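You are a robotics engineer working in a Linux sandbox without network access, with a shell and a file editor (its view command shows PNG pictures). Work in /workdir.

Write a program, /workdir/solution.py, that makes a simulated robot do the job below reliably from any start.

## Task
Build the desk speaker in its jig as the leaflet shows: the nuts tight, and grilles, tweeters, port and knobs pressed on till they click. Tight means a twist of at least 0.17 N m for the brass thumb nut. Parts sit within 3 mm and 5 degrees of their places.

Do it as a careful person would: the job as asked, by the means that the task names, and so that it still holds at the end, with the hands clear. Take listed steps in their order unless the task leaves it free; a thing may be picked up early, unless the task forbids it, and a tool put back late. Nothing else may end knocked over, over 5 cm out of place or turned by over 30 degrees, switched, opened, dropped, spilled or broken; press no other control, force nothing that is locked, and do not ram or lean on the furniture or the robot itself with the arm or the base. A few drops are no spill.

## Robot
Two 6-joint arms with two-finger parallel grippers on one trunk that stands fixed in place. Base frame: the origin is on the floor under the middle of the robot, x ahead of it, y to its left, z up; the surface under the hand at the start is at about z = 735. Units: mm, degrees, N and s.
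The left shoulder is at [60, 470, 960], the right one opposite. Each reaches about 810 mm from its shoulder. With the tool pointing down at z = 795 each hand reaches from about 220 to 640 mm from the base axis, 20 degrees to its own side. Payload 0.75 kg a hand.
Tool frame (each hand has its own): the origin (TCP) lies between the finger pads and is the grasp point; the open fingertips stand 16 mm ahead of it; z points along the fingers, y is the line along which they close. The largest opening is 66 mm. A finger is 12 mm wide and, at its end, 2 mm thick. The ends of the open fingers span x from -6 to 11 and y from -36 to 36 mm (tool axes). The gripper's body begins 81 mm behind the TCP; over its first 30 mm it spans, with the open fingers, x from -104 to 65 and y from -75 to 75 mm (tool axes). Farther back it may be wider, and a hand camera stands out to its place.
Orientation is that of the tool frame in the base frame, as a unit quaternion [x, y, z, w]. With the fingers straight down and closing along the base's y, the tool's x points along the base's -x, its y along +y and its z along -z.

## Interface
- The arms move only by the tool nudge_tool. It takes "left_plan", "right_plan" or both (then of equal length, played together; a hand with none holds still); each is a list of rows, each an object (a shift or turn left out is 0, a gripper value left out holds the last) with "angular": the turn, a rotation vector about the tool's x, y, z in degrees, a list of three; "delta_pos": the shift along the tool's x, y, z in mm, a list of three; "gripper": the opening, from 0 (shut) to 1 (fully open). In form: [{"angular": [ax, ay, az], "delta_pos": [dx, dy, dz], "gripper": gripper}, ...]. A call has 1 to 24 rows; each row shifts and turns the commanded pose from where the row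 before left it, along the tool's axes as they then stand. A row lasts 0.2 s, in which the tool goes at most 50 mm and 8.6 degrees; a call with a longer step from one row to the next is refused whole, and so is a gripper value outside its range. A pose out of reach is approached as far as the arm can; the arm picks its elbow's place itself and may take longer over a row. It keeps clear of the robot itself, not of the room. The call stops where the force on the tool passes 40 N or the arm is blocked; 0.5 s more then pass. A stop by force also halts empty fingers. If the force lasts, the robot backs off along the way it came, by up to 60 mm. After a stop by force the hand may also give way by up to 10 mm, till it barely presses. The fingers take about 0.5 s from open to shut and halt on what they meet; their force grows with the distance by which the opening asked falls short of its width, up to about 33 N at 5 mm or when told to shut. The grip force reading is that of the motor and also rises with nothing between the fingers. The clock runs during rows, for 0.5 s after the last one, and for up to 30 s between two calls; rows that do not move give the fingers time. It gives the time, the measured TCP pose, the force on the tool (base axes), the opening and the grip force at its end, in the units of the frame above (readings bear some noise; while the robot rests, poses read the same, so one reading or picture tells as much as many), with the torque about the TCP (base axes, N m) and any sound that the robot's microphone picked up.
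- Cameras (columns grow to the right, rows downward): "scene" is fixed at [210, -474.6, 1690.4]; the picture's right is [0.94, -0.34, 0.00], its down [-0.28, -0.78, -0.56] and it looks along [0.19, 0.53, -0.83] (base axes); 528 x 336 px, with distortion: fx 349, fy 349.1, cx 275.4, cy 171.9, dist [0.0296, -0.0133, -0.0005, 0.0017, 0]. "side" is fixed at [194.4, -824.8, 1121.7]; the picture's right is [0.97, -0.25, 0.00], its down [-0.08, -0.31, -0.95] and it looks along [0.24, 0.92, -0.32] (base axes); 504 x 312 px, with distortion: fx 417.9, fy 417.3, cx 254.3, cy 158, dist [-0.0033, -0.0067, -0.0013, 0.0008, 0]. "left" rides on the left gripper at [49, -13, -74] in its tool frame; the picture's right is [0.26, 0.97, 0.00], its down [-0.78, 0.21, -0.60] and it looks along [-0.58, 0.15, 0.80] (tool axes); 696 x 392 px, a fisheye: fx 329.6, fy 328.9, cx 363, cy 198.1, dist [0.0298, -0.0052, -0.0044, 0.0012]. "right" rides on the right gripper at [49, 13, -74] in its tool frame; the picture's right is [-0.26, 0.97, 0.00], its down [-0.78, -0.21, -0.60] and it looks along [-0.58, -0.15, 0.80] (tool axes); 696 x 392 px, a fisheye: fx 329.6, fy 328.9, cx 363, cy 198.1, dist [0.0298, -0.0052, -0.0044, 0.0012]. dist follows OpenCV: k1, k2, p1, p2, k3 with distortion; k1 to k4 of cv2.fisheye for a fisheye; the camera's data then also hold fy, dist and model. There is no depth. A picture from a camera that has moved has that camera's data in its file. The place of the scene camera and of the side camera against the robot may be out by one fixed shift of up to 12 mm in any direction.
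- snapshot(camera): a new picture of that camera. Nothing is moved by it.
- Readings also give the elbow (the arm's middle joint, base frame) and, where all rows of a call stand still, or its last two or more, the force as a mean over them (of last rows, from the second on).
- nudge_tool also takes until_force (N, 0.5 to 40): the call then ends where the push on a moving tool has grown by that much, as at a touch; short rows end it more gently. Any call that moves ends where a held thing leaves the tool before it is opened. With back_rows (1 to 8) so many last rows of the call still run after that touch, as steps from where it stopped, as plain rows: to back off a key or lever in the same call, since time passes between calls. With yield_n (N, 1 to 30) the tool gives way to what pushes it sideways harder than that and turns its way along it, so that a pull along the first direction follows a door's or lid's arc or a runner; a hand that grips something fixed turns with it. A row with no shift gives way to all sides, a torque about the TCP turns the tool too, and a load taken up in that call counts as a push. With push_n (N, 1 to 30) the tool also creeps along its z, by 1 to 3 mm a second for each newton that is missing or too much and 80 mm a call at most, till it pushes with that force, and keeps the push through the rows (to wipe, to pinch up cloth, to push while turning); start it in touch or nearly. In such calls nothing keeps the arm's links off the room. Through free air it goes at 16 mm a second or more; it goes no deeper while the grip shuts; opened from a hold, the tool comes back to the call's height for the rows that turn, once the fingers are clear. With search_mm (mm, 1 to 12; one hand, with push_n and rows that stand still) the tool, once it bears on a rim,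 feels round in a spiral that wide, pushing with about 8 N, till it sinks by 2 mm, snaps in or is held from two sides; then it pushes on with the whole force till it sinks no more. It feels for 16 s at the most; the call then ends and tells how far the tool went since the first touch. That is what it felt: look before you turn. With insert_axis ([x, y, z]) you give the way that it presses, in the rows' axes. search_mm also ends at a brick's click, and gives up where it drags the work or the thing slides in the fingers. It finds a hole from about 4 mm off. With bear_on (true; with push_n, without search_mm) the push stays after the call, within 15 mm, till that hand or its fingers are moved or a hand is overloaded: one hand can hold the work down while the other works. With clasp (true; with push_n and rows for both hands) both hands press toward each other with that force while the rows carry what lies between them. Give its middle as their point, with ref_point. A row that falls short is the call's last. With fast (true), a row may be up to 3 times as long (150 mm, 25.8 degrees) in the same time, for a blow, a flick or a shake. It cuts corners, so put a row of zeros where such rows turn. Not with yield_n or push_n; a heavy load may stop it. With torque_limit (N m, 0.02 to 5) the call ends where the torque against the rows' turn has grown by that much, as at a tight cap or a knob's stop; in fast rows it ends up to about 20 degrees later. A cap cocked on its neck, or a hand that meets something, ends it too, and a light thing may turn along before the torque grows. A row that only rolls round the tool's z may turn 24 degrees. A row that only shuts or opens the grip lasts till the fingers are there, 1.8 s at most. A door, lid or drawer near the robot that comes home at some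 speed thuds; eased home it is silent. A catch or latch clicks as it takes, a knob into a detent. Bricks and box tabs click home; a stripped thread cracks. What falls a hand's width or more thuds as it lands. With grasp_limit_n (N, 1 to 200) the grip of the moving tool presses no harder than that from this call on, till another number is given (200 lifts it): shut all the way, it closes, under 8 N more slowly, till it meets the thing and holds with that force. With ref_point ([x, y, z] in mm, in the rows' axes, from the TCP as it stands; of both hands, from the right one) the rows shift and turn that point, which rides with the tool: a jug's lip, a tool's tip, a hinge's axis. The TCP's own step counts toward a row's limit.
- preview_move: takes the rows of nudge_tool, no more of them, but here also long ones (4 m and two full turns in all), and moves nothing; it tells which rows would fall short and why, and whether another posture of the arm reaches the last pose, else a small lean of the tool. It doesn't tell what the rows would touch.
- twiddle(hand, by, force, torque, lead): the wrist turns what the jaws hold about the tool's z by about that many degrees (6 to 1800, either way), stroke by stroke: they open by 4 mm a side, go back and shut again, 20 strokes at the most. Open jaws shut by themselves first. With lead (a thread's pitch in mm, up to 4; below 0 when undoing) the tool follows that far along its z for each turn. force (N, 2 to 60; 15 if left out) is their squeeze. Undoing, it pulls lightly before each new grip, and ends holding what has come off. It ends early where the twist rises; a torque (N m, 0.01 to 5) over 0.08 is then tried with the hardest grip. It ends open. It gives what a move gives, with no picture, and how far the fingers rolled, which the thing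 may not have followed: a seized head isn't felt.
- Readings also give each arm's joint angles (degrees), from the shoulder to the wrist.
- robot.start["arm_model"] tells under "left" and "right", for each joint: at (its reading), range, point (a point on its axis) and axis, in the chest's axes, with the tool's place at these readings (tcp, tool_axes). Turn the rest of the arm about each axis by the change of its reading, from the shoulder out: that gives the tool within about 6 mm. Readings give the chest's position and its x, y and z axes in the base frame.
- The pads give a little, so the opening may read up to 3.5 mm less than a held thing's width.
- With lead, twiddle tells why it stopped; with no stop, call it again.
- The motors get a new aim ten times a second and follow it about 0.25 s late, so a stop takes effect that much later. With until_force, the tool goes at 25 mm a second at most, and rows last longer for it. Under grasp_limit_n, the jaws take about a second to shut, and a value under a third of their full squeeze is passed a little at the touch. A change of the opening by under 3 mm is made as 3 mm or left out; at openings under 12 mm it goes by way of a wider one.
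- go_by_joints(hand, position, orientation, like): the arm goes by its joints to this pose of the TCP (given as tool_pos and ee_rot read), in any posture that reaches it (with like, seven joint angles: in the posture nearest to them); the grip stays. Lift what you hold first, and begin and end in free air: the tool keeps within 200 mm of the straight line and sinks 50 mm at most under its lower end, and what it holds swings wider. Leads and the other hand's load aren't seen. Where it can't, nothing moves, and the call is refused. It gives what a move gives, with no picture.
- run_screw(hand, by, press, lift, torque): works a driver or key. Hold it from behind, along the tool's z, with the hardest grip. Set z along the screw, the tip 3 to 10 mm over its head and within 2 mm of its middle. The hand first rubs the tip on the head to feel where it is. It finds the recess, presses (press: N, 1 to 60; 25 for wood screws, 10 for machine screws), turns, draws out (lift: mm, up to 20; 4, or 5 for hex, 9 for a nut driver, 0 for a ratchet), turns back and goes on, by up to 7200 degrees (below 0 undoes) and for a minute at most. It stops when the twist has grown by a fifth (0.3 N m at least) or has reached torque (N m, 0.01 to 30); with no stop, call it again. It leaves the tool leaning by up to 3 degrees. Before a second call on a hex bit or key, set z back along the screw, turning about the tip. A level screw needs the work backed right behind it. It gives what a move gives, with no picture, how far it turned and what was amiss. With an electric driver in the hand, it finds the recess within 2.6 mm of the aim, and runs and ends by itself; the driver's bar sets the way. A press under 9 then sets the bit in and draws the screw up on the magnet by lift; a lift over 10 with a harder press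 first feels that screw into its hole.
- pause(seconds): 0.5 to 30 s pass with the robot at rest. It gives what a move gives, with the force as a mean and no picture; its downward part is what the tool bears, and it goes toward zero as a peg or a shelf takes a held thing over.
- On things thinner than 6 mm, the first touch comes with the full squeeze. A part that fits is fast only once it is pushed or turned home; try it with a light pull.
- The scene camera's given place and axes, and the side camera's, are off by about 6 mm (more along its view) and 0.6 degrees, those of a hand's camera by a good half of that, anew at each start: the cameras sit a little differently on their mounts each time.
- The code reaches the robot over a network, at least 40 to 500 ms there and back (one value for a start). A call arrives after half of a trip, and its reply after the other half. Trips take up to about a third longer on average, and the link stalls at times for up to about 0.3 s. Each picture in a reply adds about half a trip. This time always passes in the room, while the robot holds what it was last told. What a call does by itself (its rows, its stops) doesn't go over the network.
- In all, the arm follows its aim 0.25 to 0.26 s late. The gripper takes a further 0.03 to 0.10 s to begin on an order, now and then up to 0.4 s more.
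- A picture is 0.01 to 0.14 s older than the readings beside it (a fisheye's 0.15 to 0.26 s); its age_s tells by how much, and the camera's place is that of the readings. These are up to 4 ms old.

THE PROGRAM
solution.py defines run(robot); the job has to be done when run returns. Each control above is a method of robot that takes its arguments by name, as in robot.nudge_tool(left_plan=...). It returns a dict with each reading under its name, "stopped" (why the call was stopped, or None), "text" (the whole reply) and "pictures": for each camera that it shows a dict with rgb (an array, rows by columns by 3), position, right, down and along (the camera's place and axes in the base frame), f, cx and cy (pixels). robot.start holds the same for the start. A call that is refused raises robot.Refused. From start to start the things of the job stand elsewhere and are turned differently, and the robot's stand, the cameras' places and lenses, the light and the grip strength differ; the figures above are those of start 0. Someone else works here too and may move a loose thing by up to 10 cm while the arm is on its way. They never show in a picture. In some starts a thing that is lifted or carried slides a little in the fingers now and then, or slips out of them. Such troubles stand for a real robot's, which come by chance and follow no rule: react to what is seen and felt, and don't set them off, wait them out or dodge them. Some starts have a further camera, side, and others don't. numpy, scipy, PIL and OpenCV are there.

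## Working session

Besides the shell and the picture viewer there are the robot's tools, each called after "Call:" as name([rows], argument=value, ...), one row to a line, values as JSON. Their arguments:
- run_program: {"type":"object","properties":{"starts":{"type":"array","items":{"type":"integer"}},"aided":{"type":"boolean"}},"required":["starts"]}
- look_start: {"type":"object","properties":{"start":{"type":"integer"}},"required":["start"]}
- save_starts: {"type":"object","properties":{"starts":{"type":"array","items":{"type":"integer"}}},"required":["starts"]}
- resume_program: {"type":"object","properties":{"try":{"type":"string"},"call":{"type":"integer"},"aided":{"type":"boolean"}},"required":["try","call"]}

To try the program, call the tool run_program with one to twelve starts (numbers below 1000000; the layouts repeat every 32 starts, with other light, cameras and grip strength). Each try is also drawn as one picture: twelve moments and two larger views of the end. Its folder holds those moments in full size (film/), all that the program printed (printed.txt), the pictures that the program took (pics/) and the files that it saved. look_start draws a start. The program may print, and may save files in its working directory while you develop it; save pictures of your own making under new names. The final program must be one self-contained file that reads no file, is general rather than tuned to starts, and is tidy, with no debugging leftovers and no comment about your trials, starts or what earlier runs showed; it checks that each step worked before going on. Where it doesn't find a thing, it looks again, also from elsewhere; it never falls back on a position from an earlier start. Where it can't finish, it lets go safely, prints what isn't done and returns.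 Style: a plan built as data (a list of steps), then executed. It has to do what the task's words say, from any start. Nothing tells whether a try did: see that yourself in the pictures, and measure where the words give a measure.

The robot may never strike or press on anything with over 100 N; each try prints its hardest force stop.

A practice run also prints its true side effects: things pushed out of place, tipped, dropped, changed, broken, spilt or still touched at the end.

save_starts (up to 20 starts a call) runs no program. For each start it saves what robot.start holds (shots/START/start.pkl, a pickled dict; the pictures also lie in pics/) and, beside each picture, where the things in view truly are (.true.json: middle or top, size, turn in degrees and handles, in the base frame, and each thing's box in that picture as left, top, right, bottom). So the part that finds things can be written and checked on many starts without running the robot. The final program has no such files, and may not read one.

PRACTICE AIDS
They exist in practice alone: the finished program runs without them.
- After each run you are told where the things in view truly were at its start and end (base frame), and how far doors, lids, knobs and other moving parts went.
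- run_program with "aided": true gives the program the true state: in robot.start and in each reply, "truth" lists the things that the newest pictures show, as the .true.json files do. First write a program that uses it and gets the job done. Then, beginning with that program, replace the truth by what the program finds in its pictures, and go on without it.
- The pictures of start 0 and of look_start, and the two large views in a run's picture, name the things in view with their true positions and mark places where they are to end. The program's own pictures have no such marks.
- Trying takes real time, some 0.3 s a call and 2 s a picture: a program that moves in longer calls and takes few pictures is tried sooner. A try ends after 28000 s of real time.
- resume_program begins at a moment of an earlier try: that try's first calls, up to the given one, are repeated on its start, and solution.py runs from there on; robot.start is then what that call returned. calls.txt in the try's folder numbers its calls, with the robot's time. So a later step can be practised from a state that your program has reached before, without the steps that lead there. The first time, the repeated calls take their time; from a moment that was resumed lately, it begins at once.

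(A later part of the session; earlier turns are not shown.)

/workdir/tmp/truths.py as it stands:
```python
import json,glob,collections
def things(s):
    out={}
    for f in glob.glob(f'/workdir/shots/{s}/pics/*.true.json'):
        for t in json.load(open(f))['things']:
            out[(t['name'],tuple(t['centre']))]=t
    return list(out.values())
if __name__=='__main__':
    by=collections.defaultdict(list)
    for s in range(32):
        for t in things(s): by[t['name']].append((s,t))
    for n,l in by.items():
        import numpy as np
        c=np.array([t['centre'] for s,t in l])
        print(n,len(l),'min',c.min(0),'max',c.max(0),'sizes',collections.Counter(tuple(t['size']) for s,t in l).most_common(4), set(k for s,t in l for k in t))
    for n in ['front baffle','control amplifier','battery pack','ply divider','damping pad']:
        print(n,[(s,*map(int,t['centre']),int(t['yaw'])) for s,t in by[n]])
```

```bash
cd /workdir; cat src/j_work.py src/k_run.py tmp/build.py tmp/devtail.py
```

```text
# ---------------------------------------------------------------------------------------------
# Looking, taking and fitting
# ---------------------------------------------------------------------------------------------

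MIRROR = {"left": 1, "right": -1}
LOOK_BACK = 58.0


def station(side, x, y, z, yaw=0.0, pitch=0.0):
    """A pose of the left hand, or its mirror image for the right one."""
    return pose((x, MIRROR[side] * y, z), pointing(MIRROR[side] * yaw, pitch))


def parking(side):
    return station(side, 330, 430, 1000)


def levelled(T):
    return upright(*T[:3, 3], yaw_of(T))


class Worker:
    def __init__(self, robot):
        self.arms = Arms(robot)
        self.calibration = self.arms.calibration
        self.bench = Bench(self.calibration)
        self.hold = None

    # Getting about

    def travel(self, side, goal, part=None, opening=None, rest=3):
        """Takes a hand, with the part that it may hold, over everything on the way to a pose."""
        arms, relief = self.arms, self.bench.relief(part)
        other = SIDES[1 - SIDES.index(side)]
        if distance(arms.tool(other), parking(other)) > 40 and distance(goal, parking(side)) > 1:
            self.travel(other, parking(other), rest=0)
        points = hand_points(arms.width(side) if opening is None else max(opening, arms.width(side)))
        if part:
            points = np.vstack([points, apply(inv(self.hold.G), part.kind.shape.rigid_edges[:, :3])])
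        start = arms.tool(side)
        samples = [arms.path(side, start, goal)(s) for s in np.linspace(0, 1, 30)]
        wanting = [relief.depths(apply(T, points))[-1] + 14 for T in samples]
        level = max([T[2, 3] + more for T, more in zip(samples, wanting) if more > 0], default=0)
        if level > start[2, 3] + 2:
            arms.rise(side, level - start[2, 3], 20)
        arms.regain_command(side)
        start, above = arms.tool(side), lifted(goal, max(0, level - goal[2, 3]))
        path, last = arms.path(side, start, above), level < goal[2, 3] + 2
        allowed = [relief.overreach(apply(T, points)) for T in (start, above)]

        def clear_of_stands(s):
            excess = relief.overreach(apply(path(s), points)) - np.interp(s, (0, 1), allowed)
            return shifted(path(s), np.array([-max(excess, 0), 0, 0]))

        if not (arms.follow(side, clear_of_stands, TRAVEL, opening, rest * last)
                and (last or arms.go(side, goal, 20, rest=rest))):
            raise Trouble(f"the {side} arm was stopped on its way")

    def survey(self):
        """Finds the cameras' mounts, the cabinet and the kit's parts."""
        arms, bench, views = self.arms, self.bench, []
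        for side in SIDES:
            picture = arms.robot.start["pictures"][side]
            self.calibration.mount[side], share = find_mount(picture, arms.given[side])
            trace("mount", side, share, twist_between(arms.given[side], self.calibration.mount[side], TIP))
            arms.regain_command(side)
        for left, right in ((290, 290), (480, 100), (290, 290), (100, 480)):
            arms.go_both({"left": station("left", 350, left, 1035, 0, -14),
                          "right": station("right", 350, right, 1035, 0, -14)}, rest=3)
            if len(views) != 4 or left != right:
                views += [arms.look(side) for side in SIDES]
        if not bench.find_cabinet(views):
            raise Trouble("the cabinet is not in sight")
        for side in SIDES:
            x, y = bench.cabinet[:2, 3] * (1, MIRROR[side])
            self.travel(side, station(side, x + 30, y + 215, 985, -80))
            views.append(arms.look(side))
        bench.calibrate(views)
        bench.find_parts(views)
        trace("calibration", self.calibration.x)

    # Seeing

    def sight(self, view, part, T):
        """Fits a part that stands near T. Gives the fit, or None where the picture doesn't show it there."""
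        kind, others = part.kind, self.bench.things(part)
        leeway = [6, 6, 2.5, 0.5, 0.5, 0.01 if kind.round else 5]
        fit = view.search(kind.shape, T, leeway, apply(T, kind.middle), 30, others)
        score = quality(view, kind, fit, others) if fit.count else 0.0
        trace("sight", kind.name, fit.share, fit.count, score, twist_between(T, fit.T, T[:3, 3]))
        trace_fit("sight", view, [(kind.shape, fit.T)], others)
        return fit if score > 0.25 else None

    def see_held(self, view, part):
        """Finds how the part sits in the fingers."""
        hold, kind = self.hold, part.kind
        T = view.tool @ inv(hold.G)
        axes = np.kron(np.eye(2), view.tool[:3, :3])
        leeway = axes @ np.diag(np.square([2.0, 0.8, 2.0, 1.5, 3.0, 1.5])) @ axes.T
        fit = view.fit(kind.shape, T, leeway, apply(view.tool, TIP), (), (12, 8, 5, 3, 2))
        moved = twist_between(T, fit.T, apply(view.tool, TIP))
        trace("held", kind.name, fit.share, fit.count, axes.T @ moved)
        if fit.share > 0.35:
            hold.G = inv(fit.T) @ view.tool
        part.T = view.tool @ inv(hold.G)

    def see_host(self, view, host, *without):
        """Finds the cabinet, or the baffle on it, in a picture."""
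        shape, T = (host.kind.shape, host.T) if host else (CABINET.shape, self.bench.cabinet)
        others = [(part.kind.shape, part.T) for part in self.bench.parts if part is not host and part not in without]
        fit = view.search(shape, T, [5, 5, 4, 1.0, 1.0, 1.5], view.eye, 24, others)
        trace("host", fit.share, fit.count, twist_between(T, fit.T, T[:3, 3]))
        trace_fit("host", view, [(shape, fit.T)] + [(p.kind.shape, p.T) for p in self.bench.parts if
                  np.linalg.norm(p.T[:3, 3] - apply(view.tool, TIP)) < 90 and p is not host and p not in without], others)
        return fit.T if fit.share > 0.35 and fit.count > 40 else None

    # Taking

    def pick(self, part, leg):
        arms, hold, kind, side = self.arms, leg.hold, part.kind, leg.hold.side
        back = pose((0, 0, -LOOK_BACK - kind.height + hold.grip.point[2]))
        self.travel(side, leg.source @ hold.G @ back, opening=FULL_OPENING)
        fit = self.sight(arms.look(side), part, leg.source)
        if fit is None:
            raise Trouble(f"the {kind.name} is not where it was")
        part.T = fit.T
        grasp = part.T @ hold.G
        above = lifted(grasp, kind.height - hold.grip.point[2] + 5)
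        arms.go(side, above, GENTLE, hold.grip.width + PICK_SLACK, rest=1)
        arms.settle(side, above, TIP, 0.6, 1.0)
        arms.go(side, shifted(arms.tool(side), (grasp - arms.tool(side))[2, 3] * UP), 2 * CREEP, rest=1)
        trace("down", arms.miss(side, grasp, TIP))
        G = inv(part.T) @ arms.tool(side)
        arms.shut(side, kind.squeeze)
        trace("shut", arms.width(side), arms.reply[side + "_grip_force"], arms.miss(side, grasp, TIP))
        if arms.width(side) < 0.5 * hold.grip.width:
            self.let_go(side, hold.grip.width, 30)
            raise Trouble(f"the fingers missed the {kind.name}")
        across = (G[:3, 3] - hold.G[:3, 3]) @ G[:3, 1]
        hold.G, self.hold = shifted(G, -across * G[:3, 1]), hold
        arms.load[side] = kind.weight, apply(inv(hold.G), kind.middle)
        arms.rise(side, 25, GENTLE)

    def let_go(self, side, width, height):
        arms = self.arms
        arms.open_to(side, max(width + 2, arms.width(side) + RELEASE_SLACK))
        arms.load[side], self.hold = (0.0, TIP), None
        arms.rise(side, height)

    # Fitting

    def line_up(self, part, host, seat, entry):
        """Brings the held part over its seat, just short of the first touch. Gives the seat's pose as seen."""
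        arms, hold, side = self.arms, self.hold, self.hold.side
        target = None
        for _ in range(4):
            view = arms.look(side)
            self.see_held(view, part)
            seen = self.see_host(view, host)
            if seen is not None and (target is None or part.kind is not BAFFLE):
                target = seen @ seat
            if target is None:
                raise Trouble("the cabinet is not where it was")
            tip = inv(hold.G)[:3, 3]
            miss = arms.miss(side, lifted(target, entry + 4) @ hold.G, tip)
            trace("line up", miss)
            if np.linalg.norm(miss[:2]) < 2.5 and np.linalg.norm(miss[3:]) < 2.0 and abs(miss[2]) < 6:
                break
            arms.go(side, lifted(target, entry + 6) @ hold.G, GENTLE, rest=3)
        arms.settle(side, lifted(target, entry + 4) @ hold.G, tip, 0.25, 0.15 if part.kind is BAFFLE else 0.5)
        return target

    def height_over(self, target):
        """How far the held part is above a pose."""
        return (self.arms.tool(self.hold.side) @ inv(self.hold.G) - target)[2, 3]

    def lower(self, target, height, speed=CREEP):
        """Lowers the held part straight down to a height over a pose. Tells by how much it fell short."""
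        side = self.hold.side
        self.arms.rise(side, height - self.height_over(target), speed, rest=2)
        trace("lower", height, self.height_over(target), self.arms.miss(side, target @ self.hold.G, inv(self.hold.G)[:3, 3]),
              self.arms.force(side), self.arms.width(side))
        return self.height_over(target) - height

    def enter(self, part, target, entry):
        """Lowers the part past its first touch, feeling about where it catches."""
        arms, side = self.arms, self.hold.side
        for aside in ((0, 0), (0.9, 0), (-0.9, 0), (0, 0.9), (0, -0.9), (0.9, 0.9), (-0.9, -0.9), (0.9, -0.9), (-0.9, 0.9)):
            if aside != (0, 0):
                arms.rise(side, entry + 7 - self.height_over(target), CREEP)
                goal = shifted(target, (*aside, entry + 3)) @ self.hold.G
                arms.go(side, goal, CREEP, rest=1)
                arms.settle(side, goal, inv(self.hold.G)[:3, 3], 0.25)
            if self.lower(target, entry - 4.5) < 2.0:
                return
            arms.lag_known[side] = False
        raise Trouble(f"the {part.kind.name} does not go in")

    def check(self, part, host, seat, side):
        """Looks at a part that was let go. Gives how far it is from its seat."""
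        arms = self.arms
        self.travel(side, arms.tool(side) @ pose((0, 0, -30)), opening=FULL_OPENING)
        view = arms.look(side)
        seen = None if part.kind is BAFFLE else self.see_host(view, host, part)
        target = part.T if seen is None else seen @ seat
        others = self.bench.things(part) if host is None else [(host.kind.shape, target @ inv(seat))]
        fit = view.fit(part.kind.shape, target, [3, 3, 3, 3, 3, 0.01 if part.kind.round else 3], None, others, (8, 5, 3, 2))
        trace("check", part.kind.name, fit.share, fit.count, twist_between(target, fit.T, target[:3, 3]))
        trace_fit("check", view, [(part.kind.shape, fit.T)], others)

    def fit(self, step):
        arms, bench = self.arms, self.bench
        host = next((part for part in bench.of_kind(BAFFLE) if part.fitted), None)
        base = host.T if host else bench.cabinet
        target = bench.cabinet @ step.seat
        for _ in range(3):
            loose = [part for part in bench.of_kind(step.kind) if not part.fitted]
            stops = [bench.cabinet @ seat for seat in step.stops]
            leg, part = min(((Planner(bench, part).first_leg(target, step.entry + 10, stops), part) for part in loose),
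                            key=lambda pair: pair[0].cost + distance(pair[1].T, target) / 300)
            if leg.hold is None:
                raise Trouble(f"the {step.kind.name} is out of reach")
            hold, side = leg.hold, leg.hold.side
            trace("LEG", step.kind.name, leg.cost, leg.final, side, hold.pitch, leg.source[:3, 3], yaw_and_tilt(leg.source @ hold.G),
                  leg.target[:3, 3], yaw_and_tilt(leg.target @ hold.G))
            self.pick(part, leg)
            seat = inv(base) @ leg.target
            if leg.final or leg.target[2, 3] > TABLE + 1:
                self.travel(side, shifted(leg.target, (step.aside, 0, step.entry + 9)) @ hold.G, part)
                seen = self.line_up(part, host, seat, step.entry)
                step.finish(self, part, seen, step)
                part.T = leg.target
                self.let_go(side, hold.grip.width, max(30, step.entry + 10))
                self.check(part, host, seat, side)
            else:
                self.travel(side, lifted(leg.target, 16) @ hold.G, part)
                self.see_held(arms.look(side), part)
                arms.go(side, lifted(leg.target, 8) @ hold.G, GENTLE)
                self.lower(leg.target, -2.5)
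                part.T = leg.target
                self.let_go(side, hold.grip.width, part.kind.height + 10)
            if leg.final:
                part.fitted = True
                return

    def lay_in(self, part, target, step):
        self.enter(part, target, step.entry)
        if step.entry > 14:
            self.lower(target, 4, 2 * CREEP)
        self.lower(target, -2.0)

    def drop_in(self, part, target, step):
        self.lower(target, 7, 2 * CREEP)

    def click_in(self, part, target, step):
        arms, side = self.arms, self.hold.side
        self.enter(part, target, step.entry)
        self.lower(target, 1.0)
        clicks = arms.clicks
        for force in (8, 14, 20, 26, 31):
            here = arms.tool(side)
            arms.press(side, lifted(here, -0.5), force, inv(self.hold.G)[:3, 3], 3)
            trace("press", force, self.height_over(target), arms.miss(side, target @ self.hold.G, inv(self.hold.G)[:3, 3]), arms.force(side))
            if arms.clicks > clicks:
                break
        arms.press(side, arms.tool(side), 2, TIP, 3)

    def screw_on(self, part, target, step):
        arms, side = self.arms, self.hold.side
        self.lower(target, step.entry - 4)
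        for _ in range(12):
            arms.call("twiddle", hand=side, by=360, force=12, torque=0.22, lead=1.0)
            arms.lose_command(side)
            trace("twiddle", self.height_over(target), arms.width(side))
            arms.call("pause", seconds=0.6)
            arms.look(side)
            if "twist" in arms.reply["text"]:
                break

# ---------------------------------------------------------------------------------------------
# The plan
# ---------------------------------------------------------------------------------------------

class Step:
    """A part, its seat in the cabinet's axes, how far above that it first may touch, and how it is fixed."""

    def __init__(self, kind, seat, entry, finish, stops=(), aside=0.0):
        self.kind, self.seat, self.entry, self.finish = kind, pose(seat), entry, finish
        self.stops, self.aside = [pose(stop) for stop in stops], aside


PLAN = [
    Step(BATTERY, (-26, 0, FLOOR), 7.5, Worker.lay_in),
    Step(AMPLIFIER, (29, 0, FLOOR), 9.0, Worker.lay_in),
    Step(DIVIDER, (0, -42, FLOOR), 61.0, Worker.lay_in, stops=[(0, 42, FLOOR)]),
    Step(DIVIDER, (0, 42, FLOOR), 61.0, Worker.lay_in),
    Step(PAD, (0, -84.5, FLOOR), 61.0, Worker.drop_in, stops=[(0, 84.5, FLOOR)]),
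    Step(PAD, (0, 84.5, FLOOR), 61.0, Worker.drop_in),
    Step(BAFFLE, (0, 0, RIM), 20.0, Worker.lay_in, aside=42.0),
    *[Step(NUT, (x, y, FACE), 8.3, Worker.screw_on) for x, y in STUDS],
    *[Step(DRIVER, (-18, y, FACE - 21), 21.0, Worker.lay_in) for y in (78, -78)],
    *[Step(GRILLE, (-18, y, FACE), 10.0, Worker.click_in) for y in (78, -78)],
    Step(PORT, (-26, 0, FACE - 35), 35.0, Worker.click_in),
    *[Step(TWEETER, (38, y, FACE - 11), 11.0, Worker.click_in) for y in (78, -78)],
    *[Step(KNOB, (39, y, FACE + 1), 10.0, Worker.click_in) for y in (16, -16)],
]


def run(robot):
    worker = Worker(robot)
    worker.survey()
    for step in PLAN:
        try:
            worker.fit(step)
        except Trouble as trouble:
            print(trouble)
            if worker.hold:
                worker.let_go(worker.hold.side, worker.hold.grip.width, 60)
"""build.py [final] [start:steps ...]"""
import sys,glob,pickle,re,ast
src=''.join(open(f).read() for f in sorted(glob.glob('/workdir/src/[a-z]_*.py')))
if sys.argv[1:2]==['final']:
    lines=src.split('\n'); drop=set()
    for n in ast.walk(ast.parse(src)):
        if isinstance(n,ast.Expr) and isinstance(n.value,ast.Call) and getattr(n.value.func,'id','').startswith('trace'): drop|=set(range(n.lineno-1,n.end_lineno))
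    src='\n'.join(l for i,l in enumerate(lines) if i not in drop)
else:
    steps={}
    for a in sys.argv[1:]:
        s,l=a.split(':'); st=pickle.load(open(f'/workdir/shots/{s}/start.pkl','rb'))
        steps[tuple(round(v) for v in st['left_tool_pos'])]=[int(i) for i in l.split(',') if i]
    src+=open('/workdir/tmp/devtail.py').read()+f'\n\n_STEPS = {steps}\n'
compile(src,'solution.py','exec'); open('/workdir/solution.py','w').write(src)


# ---- development only ----
import pickle as _pickle, traceback as _traceback, time as _time
np.set_printoptions(suppress=True, precision=2, linewidth=250)
_LOG, _STATE = [], {"calls": 0, "time": 0.0, "file": None}


def _short(x):
    if isinstance(x, (float, np.floating)): return "%.2f" % x
    if isinstance(x, np.ndarray): return "[" + " ".join("%.1f" % v if abs(v) >= 10 else "%.2f" % v for v in x.ravel()) + "]"
    if isinstance(x, tuple): return "(" + " ".join(map(_short, x)) + ")"
    return str(x)


def trace(*a):
    if _STATE["file"] is None: _STATE["file"] = open("trace.txt", "w")
    print("%d %.0fs" % (_STATE["calls"], _STATE["time"]), *map(_short, a), file=_STATE["file"], flush=True)


def trace_fit(tag, view, things, others=()):
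    im = (255 * (np.clip(view.image, 0, 255) / 255.) ** .8 * np.where(view.free, 1, .8)[..., None]).astype(np.uint8)[..., ::-1]
    z = cv2.warpAffine(im, np.array([[2, 0, 0], [0, 2, 0]], float), (1392, 784), flags=cv2.INTER_CUBIC)
    for sh, T in things:
        rows, st = sh.seen(view, T, [o for o in others if o[1] is not T], most=5000)
        if not len(rows): continue
        px, n = view.normals(apply(T, rows[:, :3]), rows[:, 3:6] @ T[:3, :3].T); off, m = view.edge_offsets(px, n, st, 2)
        for p, o, k in zip(px, off, m):
            cv2.circle(z, tuple(np.rint(p * 32).astype(int)), 18, (0, 255, 0) if abs(o) < 1 and k > .02 else (255, 0, 255), -1, cv2.LINE_AA, 4)
    cv2.imwrite("o%04d_%s.jpg" % (_STATE["calls"], tag), z, [cv2.IMWRITE_JPEG_QUALITY, 85])
    _LOG.append(dict(fit=tag, call=_STATE["calls"], side=view.side, q=view.q, cam=view.T, tool=view.tool, poses=[T for _, T in things]))


class _Proxy:
    def __init__(self, robot):
        self._robot, self.start, self.Refused = robot, robot.start, robot.Refused
        _LOG.append(dict(start=self._slim(robot.start)))

    @staticmethod
    def _slim(r):
        r = dict(r)
        if r.get("pictures"): r["pictures"] = {c: {k: v for k, v in p.items() if k != "rgb"} for c, p in r["pictures"].items()}
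        return r

    def __getattr__(self, name):
        def call(**kw):
            _STATE["calls"] += 1
            try: r = getattr(self._robot, name)(**kw)
            except self.Refused as e:
                trace("REFUSED", name, str(e)[:200]); _LOG.append(dict(name=name, kw=kw, refused=str(e))); raise
            _STATE["time"] = r.get("time", _STATE["time"])
            _LOG.append(dict(name=name, kw=kw, reply=self._slim(r)))
            odd = [l for l in r["text"].split("\n") if l and not (l.startswith(("left_", "right_", "chest", "time", "stops so far")) or "joints allow" in l)]
            if name != "snapshot" and (odd or r.get("stopped")): trace("SAID", name, r.get("stopped"), " | ".join(odd)[:420])
            return r
        return call


_run = run


def run(robot):
    global PLAN
    key = tuple(round(v) for v in robot.start["left_tool_pos"])
    near = [k for k in _STEPS if np.abs(np.subtract(k, key)).max() < 3]
    if near: PLAN = [PLAN[i] for i in _STEPS[near[0]]]
    began = _time.time()
    try: _run(_Proxy(robot))
    except Exception: print(_traceback.format_exc()[-900:])
    finally:
        print("robot %.0f s, real %.0f s, %d calls" % (_STATE["time"], _time.time() - began, _STATE["calls"]))
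        _pickle.dump(_LOG, open("log.pkl", "wb"))
```

```bash
cd /workdir; cat tmp/mock.py tmp/lg.py tmp/tr.sh tmp/dev.py
```

```text
import sys,os,pickle,numpy as np
os.makedirs('/tmp/mock',exist_ok=True); os.chdir('/tmp/mock'); sys.path.insert(0,'/workdir/tmp')
exec(open('/workdir/solution.py').read())
from truths import things
KINDS={'control amplifier':(AMPLIFIER,90),'battery pack':(BATTERY,90),'ply divider':(DIVIDER,0),'damping pad':(PAD,90),'front baffle':(BAFFLE,90),'brass thumb nut':(NUT,0),'full range driver':(DRIVER,0),'driver grille':(GRILLE,0),'small tweeter':(TWEETER,0)}
def layout(s):
    W=[[KINDS[t['name']][0],upright(*t['centre'][:2],t['foot_top_z'][0],t['yaw']+KINDS[t['name']][1])] for t in things(s)]
    B=[T for k,T in W if k is BAFFLE][0]; C=upright(B[0,3]+70,B[1,3]-328,CABINET_FOOT); rng=np.random.default_rng(s)
    for k,n in ((NUT,4),(DRIVER,2),(GRILLE,2),(TWEETER,2),(PORT,1),(KNOB,2)):
        while sum(w[0] is k for w in W)<n:
            T=upright(*(C[:2,3]+rng.uniform((-190,-480),(130,-190))),TABLE)
            if all(distance(T,U)>k.radius+j.radius+15 for j,U in W): W.append([k,T])
    return W,C
class Mock:
    class Refused(Exception): pass
    def __init__(s,n):
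        s.start=st=pickle.load(open(f'/workdir/shots/{n}/start.pkl','rb')); s.W,s.C=layout(n); s.t=0; s.held={}
        rd=lambda h:pose(st[h+'_tool_pos'],Rotation.from_quat(st[h+'_ee_rot']).as_matrix())
        s.cmd={h:rd(h) for h in SIDES}; s.q={h:joints_of(h,rd(h)) for h in SIDES}; s.w=dict.fromkeys(SIDES,66.)
        s.given={h:inv(rd(h))@picture_pose(st['pictures'][h]) for h in SIDES}; s.mount={h:find_mount(st['pictures'][h],s.given[h])[0] for h in SIDES}
        s.err={h:np.random.default_rng(n+len(h)).normal(0,1,6)*[1,.4,.6,2,1.5,2] for h in SIDES}; s.rack=[T for k,T in s.W if k is DIVIDER]; s.rack=s.rack[0]*.5+s.rack[1]*.5
    def true(s,h): return chain(h,s.q[h]+s.err[h])[2]
    def step(s,h):
        c=joints_of(h,s.cmd[h]); a,b=(c-joint_lag(h,s.q[h],k*np.ones(6)*1.1) for k in (1,-1)); s.q[h]=np.clip(s.q[h],a,b)
        if stretch(h,s.cmd[h])>597 or abs(c[5])>175: trace('MOCK reach',stretch(h,s.cmd[h]),c)
        if h in s.held: w,G=s.held[h]; w[1]=s.true(h)@G
    def reply(s,text=''):
        s.t+=.7; r=dict(stopped=None,text=text,time=s.t)
        for h in SIDES:
            T=chain(h,s.q[h])[2]; r.update({h+'_tool_pos':T[:3,3].round(1),h+'_ee_rot':Rotation.from_matrix(T[:3,:3]).as_quat().round(3),h+'_width':s.w[h],h+'_force':[0,0,0],h+'_torque':[0,0,0],h+'_grip_force':0,h+'_joint angles':[0]*7})
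        return r
    def grip(s,h,g):
        if h in s.held and g>s.w[h]: del s.held[h]
        if g==0 and h not in s.held:
            tip=apply(s.true(h),TIP); d,w,gr=min(((np.linalg.norm(apply(w[1],gr.point)-tip),w,gr) for w in s.W for gr in w[0].grips),key=lambda a:a[0])
            if d<8: s.held[h]=w,inv(s.true(h))@w[1]; s.w[h]=gr.width-1
        if h not in s.held: s.w[h]=g
    def nudge_tool(s,**kw):
        for h in SIDES:
            rows=kw.get(h+'_plan',[]); assert len(rows)<=24
            for r in rows:
                d,a=r.get('delta_pos',[0,0,0]),r.get('angular',[0,0,0]); assert np.linalg.norm(d)<=50 and np.linalg.norm(a)<=8.6
                s.cmd[h]=s.cmd[h]@pose(d,rot(a)); s.step(h); s.t+=.2
                if 'gripper' in r: s.grip(h,66*r['gripper'])
        return s.reply()
    def go_by_joints(s,hand,position,orientation,like): s.cmd[hand]=pose(position,Rotation.from_quat(orientation).as_matrix()); s.step(hand); return s.reply()
    def pause(s,seconds): return s.reply()
    def twiddle(s,hand,**k): s.held.pop(hand,0); s.w[hand]=33; return s.reply('twist')
    def snapshot(s,camera):
        h=camera; p=dict(s.start['pictures'][h]); T=chain(h,s.q[h])[2]@s.given[h]; p.update(position=T[:3,3],right=T[:3,0],down=T[:3,1],along=T[:3,2])
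        v=View(p,s.true(h)@s.mount[h]); px=np.dstack(np.meshgrid(np.arange(696.),np.arange(392.))).reshape(-1,2)
        col=cast_scene([(CABINET.shape,s.C),(RACK,s.rack)]+[(k.shape,U) for k,U in s.W],v.eye,v.rays(px))[1].reshape(392,696,3)
        for c in finger_pieces(s.w[h]): v.hide(apply(s.true(h),c),1)
        p['rgb']=(col*np.where(v.free,1,.1)[...,None]).astype(np.uint8); return dict(stopped=None,text='',pictures={h:p})
if __name__=='__main__':
    m=Mock(int(sys.argv[1])); run(m)
    for k,T in m.W:
        U=inv(m.C)@T
        if abs(U[0,3])<70 and abs(U[1,3])<140: print(k.name,U[:3,3],'%.1f %.1f'%(yaw_of(U),tilt_of(U)))
from dev import *
def rd(r,h): return pose(r[h+'_tool_pos'],Rotation.from_quat(r[h+'_ee_rot']).as_matrix())
SG={'left':np.array([-1,1,1,-1,1,-1]),'right':np.ones(6)}
def calls(run):
    L=pickle.load(open(f'/workdir/runs/{run}/log.pkl','rb')); cmd={h:None for h in SIDES}; out=[]; n=0; last=L[0]['start']
    for l in L:
        if 'name' not in l: continue
        n+=1
        if 'reply' not in l or l['name'] in('snapshot','preview_move'): continue
        r,kw=l['reply'],l['kw']
        for h in SIDES:
            path=[]
            if l['name']=='go_by_joints' and kw['hand']==h: cmd[h]=pose(kw['position'],Rotation.from_quat(kw['orientation']).as_matrix())
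            elif l['name']=='nudge_tool' and h+'_plan' in kw:
                if cmd[h] is not None:
                    path=[cmd[h]]
                    for row in kw[h+'_plan']: cmd[h]=cmd[h]@pose(row.get('delta_pos',(0,0,0)),rot(row.get('angular',(0,0,0)))); path.append(cmd[h])
                if r['stopped'] or 'out of reach' in r['text'] or 'push_n' in kw: cmd[h]=None
            elif kw.get('hand')==h: cmd[h]=None
            else: continue
            out.append(dict(n=n,h=h,name=l['name'],kw=kw,r=r,q0=blended_joints(h,last[h+'_joint angles'],rd(last,h)),q=blended_joints(h,r[h+'_joint angles'],rd(r,h)),qr=np.array(r[h+'_joint angles'])[[0,1,3,4,5,6]]*SG[h],T=rd(r,h),T0=rd(last,h),path=[joints_of(h,T) for T in path] if cmd[h] is not None else []))
        last=r
    return out
if __name__=='__main__':
    f=lambda v:' '.join('%5.2f'%x for x in v)
    for c in calls(sys.argv[1]):
        if int(sys.argv[2])<=c['n']<=int(sys.argv[3]) and c['path']:
            p=c['path']; q=c['q']; mid=joint_lag(c['h'],q,np.zeros(6)); band=joint_lag(c['h'],q,np.ones(6))-mid
            print('%3d %2d'%(c['n'],len(p)-1),'dcmd',f(p[-1]-p[0]),'| dq',f(q-c['q0']),'| lag-mid',f(p[-1]-q-mid),'| dp',f(c['T'][:3,3]-c['T0'][:3,3]))
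    print('band',f(band),'q',q)
#!/bin/bash
# tr.sh run_start [extra exclusion]
grep -v "places\|kind\| miss \|calibrat\|go_by_j\|mount\|s cabinet ${2:+\\|$2}" /workdir/runs/$1/trace.txt | sed -E 's/(-?[0-9]+\.[0-9])[0-9]/\1/g; s/-0\.0([] ])/0\1/g; s/([[ ])0\.0([] ])/\10\2/g' | cut -c1-${W:-190}
import sys,glob,pickle,json,time
for f in sorted(glob.glob('/workdir/src/[a-z]_*.py')): exec(compile(open(f).read(),f,'exec'))
np.set_printoptions(suppress=True,precision=2,linewidth=200)
def loadpic(f):
    p=json.load(open(f.replace('.png','.json')))
    p={k:(np.array(v) if isinstance(v,list) else v) for k,v in p.items()}
    p['rgb']=cv2.imread(f)[...,::-1].copy(); return p
def campose(p): return pose(p['position'],Rotation.from_matrix(np.array([p['right'],p['down'],p['along']]).T).as_matrix())
def overlay(view,things,s=2,box=None,others=(),gamma=.8,rgb=None):
    im=view.image if rgb is None else rgb
    im=(255*(np.clip(im,0,255)/255.)**gamma*np.where(view.free,1,.8)[...,None]).astype(np.uint8)[...,::-1]
    x0,y0,x1,y1=box or (0,0,*view.size)
    z=cv2.warpAffine(im,np.array([[s,0,-x0*s],[0,s,-y0*s]],float),(int((x1-x0)*s),int((y1-y0)*s)),flags=cv2.INTER_CUBIC)
    for i,(sh,T) in enumerate(things):
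        rows,st=sh.seen(view,T,[t for j,t in enumerate(things) if j!=i]+list(others),most=5000)
        if not len(rows): continue
        px,n=view.normals(apply(T,rows[:,:3]),rows[:,3:6]@T[:3,:3].T); off,m=view.edge_offsets(px,n,st,2)
        for p,o,k in zip(px,off,m): cv2.circle(z,tuple(np.rint((p-[x0,y0])*s*16).astype(int)),14,(0,255,0) if abs(o)<1 and k>.02 else (255,0,255),-1,cv2.LINE_AA,4)
    return z
def tile(ims,cols,out='/workdir/tmp/a.png'):
    ims=list(ims)
    while len(ims)%cols: ims.append(np.zeros_like(ims[0]))
    cv2.imwrite(out,np.vstack([np.hstack(ims[i:i+cols]) for i in range(0,len(ims),cols)]))
def trace(*a): print(*[np.round(x,2) if isinstance(x,(float,np.ndarray)) else x for x in a])
NAMES={'amplifier':'control amplifier','battery':'battery pack','divider':'ply divider','pad':'damping pad','baffle':'front baffle','nut':'brass thumb nut','driver':'full range driver','grille':'driver grille','tweeter':'small tweeter'}
def trace_fit(*a): pass
```

View /workdir/start0/pics/000_scene.png

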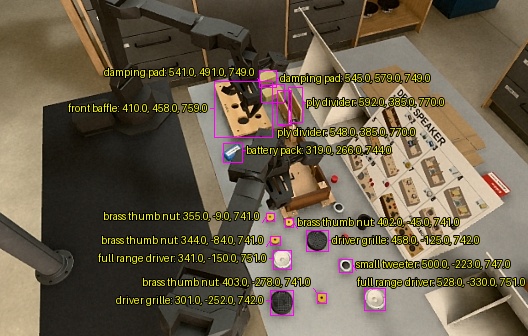

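```bash
cd /workdir; ls runs/008_start16 | head -80; tmp/tr.sh 008_start16 | head -150
```

```text
calls.txt
film
film.png
log.pkl
o0021_sight.jpg
o0033_host.jpg
o0043_check.jpg
o0043_host.jpg
o0046_sight.jpg
o0059_host.jpg
o0061_host.jpg
o0139_sight.jpg
o0149_host.jpg
o0151_host.jpg
o0153_host.jpg
o0155_host.jpg
o0170_check.jpg
o0170_host.jpg
o0173_sight.jpg
o0175_sight.jpg
o0178_sight.jpg
o0193_sight.jpg
o0207_host.jpg
o0216_check.jpg
o0216_host.jpg
o0219_sight.jpg
o0231_host.jpg
o0233_host.jpg
o0244_check.jpg
o0244_host.jpg
o0246_sight.jpg
o0259_host.jpg
o0261_host.jpg
o0263_host.jpg
o0265_host.jpg
o0296_check.jpg
pics
printed.txt
solution.py
trace.txt
18 32s LEG battery 7.3 True right 8 [356.2 42.4 735.0] (-6.3 [9.0 -7.9 0]) [453.0 -72.3 743.1] (89.0 [9.0 -7.9 0])
21 68s sight battery 0.6 146 0.4 [-0.6 0.3 0.1 -0.2 0 -0.1]
27 78s down [-0.8 -1.0 -1.1 -0.3 0 -0.2]
28 79s shut 36.5 33.3 [-0.6 -0.4 -0.4 0 -0.1 -0.3]
33 89s held battery 0.6 129 [-0.1 -0.2 0 0.0 1.5 0.6]
33 89s host 0.8 570 [-0.3 -0.9 0.6 -0.2 0 -0.1]
33 89s line up [-0.6 -0.5 -4.5 1.3 0 0.2]
37 96s lower 3.0 3.0 [-0.5 1.3 -3.0 -0.3 0.2 0] [0 -0.2 1.6] 36.5
38 98s lower -2.0 -0.3 [-1.1 0.1 0.3 -0.4 0.1 0.3] [-7.2 -6.6 6.9] 36.5
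43 104s host 0.7 816 [-1.4 -1.1 0.5 -0.2 0 -0.1]
43 104s check battery 0.8 178 [1.3 -1.6 1.6 -2.9 -1.3 0.1]
43 104s LEG amplifier 2.0 True right 8 [335.5 -33.6 735.0] (-45.2 [0 -8.0 0]) [508.0 -72.6 743.1] (59.6 [0 -8.0 0])
46 112s sight amplifier 0.5 274 0.4 [-0.3 1.0 -0.1 -0.8 0.7 -1.3]
53 122s down [-0.6 0.6 -1.5 0.2 0.1 0.1]
54 124s shut 4.6 32.9 [-0.7 0.6 -1.0 0.2 0.1 0.1]
59 134s held amplifier 0.4 166 [3.2 0.4 1.6 0.9 -2.9 0]
59 134s host 0.8 508 [-1.4 -0.7 0 0 0 0]
59 134s line up [-2.0 -1.2 -2.6 -2.1 2.0 0.2]
61 136s held amplifier 0.4 177 [1.2 0.2 -0.2 0 -1.0 -0.3]
61 136s host 0.8 483 [-1.2 -0.6 0.1 0 0 0]
61 136s line up [0.2 1.0 -0.5 -0.8 0.5 -0.3]
68 146s lower 4.5 9.2 [-2.5 -0.9 -9.2 -1.0 0.6 0.2] [0.9 0.5 6.1] 4.8
77 160s lower 4.5 7.2 [-4.8 1.3 -7.2 -0.7 0.5 0.7] [8.2 5.8 9.2] 4.8
86 174s lower 4.5 8.9 [-4.5 -2.7 -8.9 -0.8 1.2 -0.1] [-3.0 -3.4 7.2] 4.6
95 187s lower 4.5 8.6 [1.6 3.0 -8.6 0.2 -0.3 0.1] [-1.5 -1.9 8.3] 4.8
104 200s lower 4.5 8.6 [-3.4 -0.3 -8.6 -0.5 0.9 -0.1] [-2.4 -3.0 8.9] 4.8
112 212s lower 4.5 8.9 [-3.0 -0.8 -8.9 -1.0 0.8 0.3] [-7.8 -7.1 5.1] 4.8
121 225s lower 4.5 8.2 [-0.3 3.0 -8.2 0 0.4 0] [-2.8 -3.1 9.8] 4.8
130 238s lower 4.5 8.1 [-0.7 4.4 -8.1 0 0 0.4] [3.7 2.9 9.6] 4.8
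134 245s lower 4.5 8.3 [-1.3 -1.0 -8.3 -0.7 0.5 0] [0.6 -0.4 8.4] 4.8
136 248s LEG divider 14.3 False left 40 [592.6 183.6 740.0] (-90.4 [0 -40.0 0]) [479.3 -30.4 743.1] (-0.3 [0 -40.0 0])
139 257s sight divider 0.9 134 0.7 [-1.1 -7.1 -6.5 0 0.1 0.3]
143 264s down [-1.6 1.5 -2.5 0.1 0.3 0.2]
144 265s shut 4.8 33.5 [-1.5 1.6 -2.2 0.1 0.3 0.2]
149 274s held divider 0.4 37 [-0.3 0.4 -0.8 2.2 3.3 -3.6]
149 274s host 0.8 317 [-2.6 0 -0.5 0.2 0.2 -0.4]
149 274s line up [0.6 3.2 -6.2 3.9 -2.9 -1.7]
151 277s held divider 0.4 36 [0.3 -0.2 0 1.1 2.8 -3.3]
151 277s host 0.8 336 [-3.2 0 -0.5 0.2 0.5 -0.6]
151 277s line up [2.3 3.1 -2.0 2.8 -2.7 -1.9]
153 279s held divider 0.4 33 [-0.3 -0.3 -0.2 1.5 -0.3 -1.5]
153 279s host 0.8 301 [-3.7 0.1 -0.4 0.2 0.5 -0.6]
153 279s line up [-1.8 2.1 -3.6 2.3 0.4 -0.1]
155 281s held divider 0.5 43 [0.4 0.1 0.2 0.1 2.1 -1.9]
155 281s host 0.8 326 [-3.0 0 -0.5 0.2 0.4 -0.6]
155 281s line up [2.9 2.9 -0.9 1.7 -2.0 -1.3]
163 293s lower 56.5 52.0 [-1.8 -3.0 -52.1 -1.2 -0.3 0.3] [-4.3 8.6 1.5] 4.8
164 296s lower 4 37.1 [-8.7 6.6 -37.1 -1.8 2.7 2.5] [-11.7 13.7 19.7] 5.5
165 299s SAID nudge_tool stopped in row 10 (left hand): the force on the tool passed its limit at 40 N (the readings are from after the stop); the commanded pose is now the measured one stop
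165 299s lower -2.0 36.3 [-11.3 3.8 -36.3 -5.3 4.6 4.2] [-7.4 9.1 5.3] 5.0
170 305s host 0 0 [0 0.0 0 0.0 0 0.0]
170 305s check divider 0 0 [0 0.0 0 0.0 0 0.0]
170 305s LEG divider 2.0 True right 8 [479.3 -30.4 743.1] (-0.3 [0 -8.0 0]) [478.7 -114.4 743.1] (-0.3 [0 -8.0 0])
173 315s sight divider 0.2 32 0.1 [13.2 -11.0 0.8 0 0.1 -1.1]
173 315s LEG divider 2.1 True right 16 [479.3 -30.4 743.1] (-0.3 [0 -16.0 0]) [479.3 -30.4 743.1] (-0.3 [0 -16.0 0])
175 317s sight divider 0.3 54 0.1 [2.5 -15.1 0.8 0 0.0 -5.4]
175 317s LEG pad 6.5 False left 0 [544.9 382.8 735.0] (-15.2 [3.0 0 0]) [289.0 0 735.0] (-90.0 [3.0 0 0])
178 326s sight pad 0.9 68 0.9 [-1.6 1.9 -2.8 -0.1 0.1 0.9]
180 330s down [0.3 -0.3 -0.5 0 0.1 0.2]
181 332s shut 41.8 2.9 [0.1 -1.8 -0.1 0 0.1 0]
186 341s held pad 0.7 48 [0.1 -4.5 -0.6 -2.9 0.1 0]
188 345s lower -2.5 -3.1 [1.1 -1.2 3.1 0.2 0 0] [-0.3 0.6 6.9] 36.7
190 348s LEG pad 1.4 True right 0 [289.0 0 735.0] (90.0 [-3.0 0 0]) [478.5 -156.9 743.1] (-0.3 [-3.0 0 0])
193 357s sight pad 0.6 80 0.6 [2.8 -3.1 -0.4 0.5 -0.1 -1.2]
201 370s down [0.9 3.3 0.9 0.3 0 0]
202 372s shut 40.8 2.8 [1.2 3.8 3.1 0.4 0 0.1]
207 381s held pad 0.1 13 [1.6 0 -0.3 -0.5 -3.3 -0.2]
207 381s host 0.4 136 [0.2 -0.4 0.3 0.1 0 -0.2]
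207 381s line up [-0.9 -1.0 -3.4 0.1 -0.1 -0.6]
212 390s lower 7 5.3 [-0.3 0.2 -5.3 0.3 0 0.2] [-0.7 -0.8 2.4] 35.8
216 395s host 0.5 468 [0.2 -0.4 0.2 -0.2 0.1 -0.3]
216 395s check pad 0.8 87 [5.7 0 -4.4 -0.6 -1.2 -0.8]
216 395s LEG pad 37.2 True left 16 [546.3 289.6 735.0] (6.6 [-3.0 -16.0 0]) [479.5 12.1 743.1] (0.0 [-3.0 -16.0 0])
219 403s sight pad 0.8 83 0.8 [-1.6 5.3 -2.4 0 -0.6 -0.3]
225 412s down [-0.1 0.7 -1.4 0.5 0 0.2]
226 414s shut 40.6 3.8 [0.7 0.8 0.1 0.3 -0.3 0.1]
231 422s held pad 0.4 35 [-1.9 -0.1 1.6 3.0 -2.2 -0.9]
231 422s host 0.8 235 [-0.8 0 0.4 0.1 0 -0.4]
231 422s line up [-3.5 0.2 -2.7 3.3 2.1 -0.5]
233 425s held pad 0.4 35 [0 -1.2 -0.2 -0.1 0.3 -0.1]
233 425s host 0.7 185 [-0.6 -0.6 0.5 0 0.2 -0.3]
233 425s line up [-0.2 -0.4 -1.0 0 -0.1 0]
240 437s lower 7 10.5 [-5.4 -1.7 -10.6 0.5 0.3 -0.6] [2.3 -0.2 6.0] 35.3
244 442s host 0.7 573 [-0.2 -0.8 0.8 0 0.4 -0.3]
244 442s check pad 0.8 65 [5.9 2.1 -5.6 0.3 -1.6 -0.5]
244 442s LEG baffle 13.9 True left 30 [411.3 255.9 755.0] (-90.3 [0 -30.0 0]) [479.0 -72.4 804.0] (-90.3 [0 -30.0 0])
246 448s sight baffle 0.9 296 0.6 [-4.3 4.5 -0.1 0.4 -0.1 0]
252 457s down [0.5 -0.2 -1.4 -0.2 -0.2 0]
253 458s shut 31.2 32.9 [-1.3 1.0 -1.6 -0.1 0.4 0.1]
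254 460s SAID nudge_tool stopped in row 4 (left hand): the held thing left the tool; the commanded pose is now the measured one stopped in row 4 (left hand): the held thing left the tool; th
259 468s held baffle 0.2 26 [1.9 1.7 0.5 1.1 -0.1 1.8]
259 468s host 0.5 101 [0.6 0.4 -0.9 0.1 -0.3 0]
259 468s line up [-34.4 -6.2 -6.8 0.6 0 0]
261 471s held baffle 0.3 25 [2.6 2.2 -0.1 -1.7 -0.5 1.3]
261 471s host 0.8 11 [0.2 1.1 0 0 0.0 0.9]
261 471s line up [-3.1 -0.1 -8.2 1.3 2.9 0.4]
263 474s held baffle 0.2 18 [-0.7 1.4 1.4 1.1 0.8 0.2]
263 474s host 0 0 [0 0.0 0 0.0 0 0.0]
263 474s line up [-1.2 1.4 -6.3 0.5 0 -0.1]
265 476s held baffle 0.2 15 [0.2 1.3 1.3 0.5 -0.9 0.2]
265 476s host 0 0 [0 0.0 0 0.0 0 0.0]
265 476s line up [-1.6 1.4 -3.9 0.3 0.4 0.2]
272 486s lower 15.5 22.4 [-2.2 3.5 -22.5 1.5 0.3 -0.3] [1.9 -2.1 2.6] 0.0
281 500s lower 15.5 19.2 [-2.7 4.1 -19.3 0.9 0.8 0] [1.8 -2.0 2.7] 0.0
290 513s lower 15.5 16.3 [2.9 5.0 -16.3 0.6 0 0.3] [0.7 -0.5 2.5] 0.0
291 515s lower 4 3.2 [2.0 4.4 -3.2 0.5 0 0.0] [1.2 -1.0 2.3] 0.0
292 517s lower -2.0 -1.0 [1.9 4.9 1.0 0.6 0.1 0] [-1.1 1.7 3.5] 0.0
296 522s check baffle 0.2 64 [1.2 3.5 2.5 0.1 -0.5 0.4]
```

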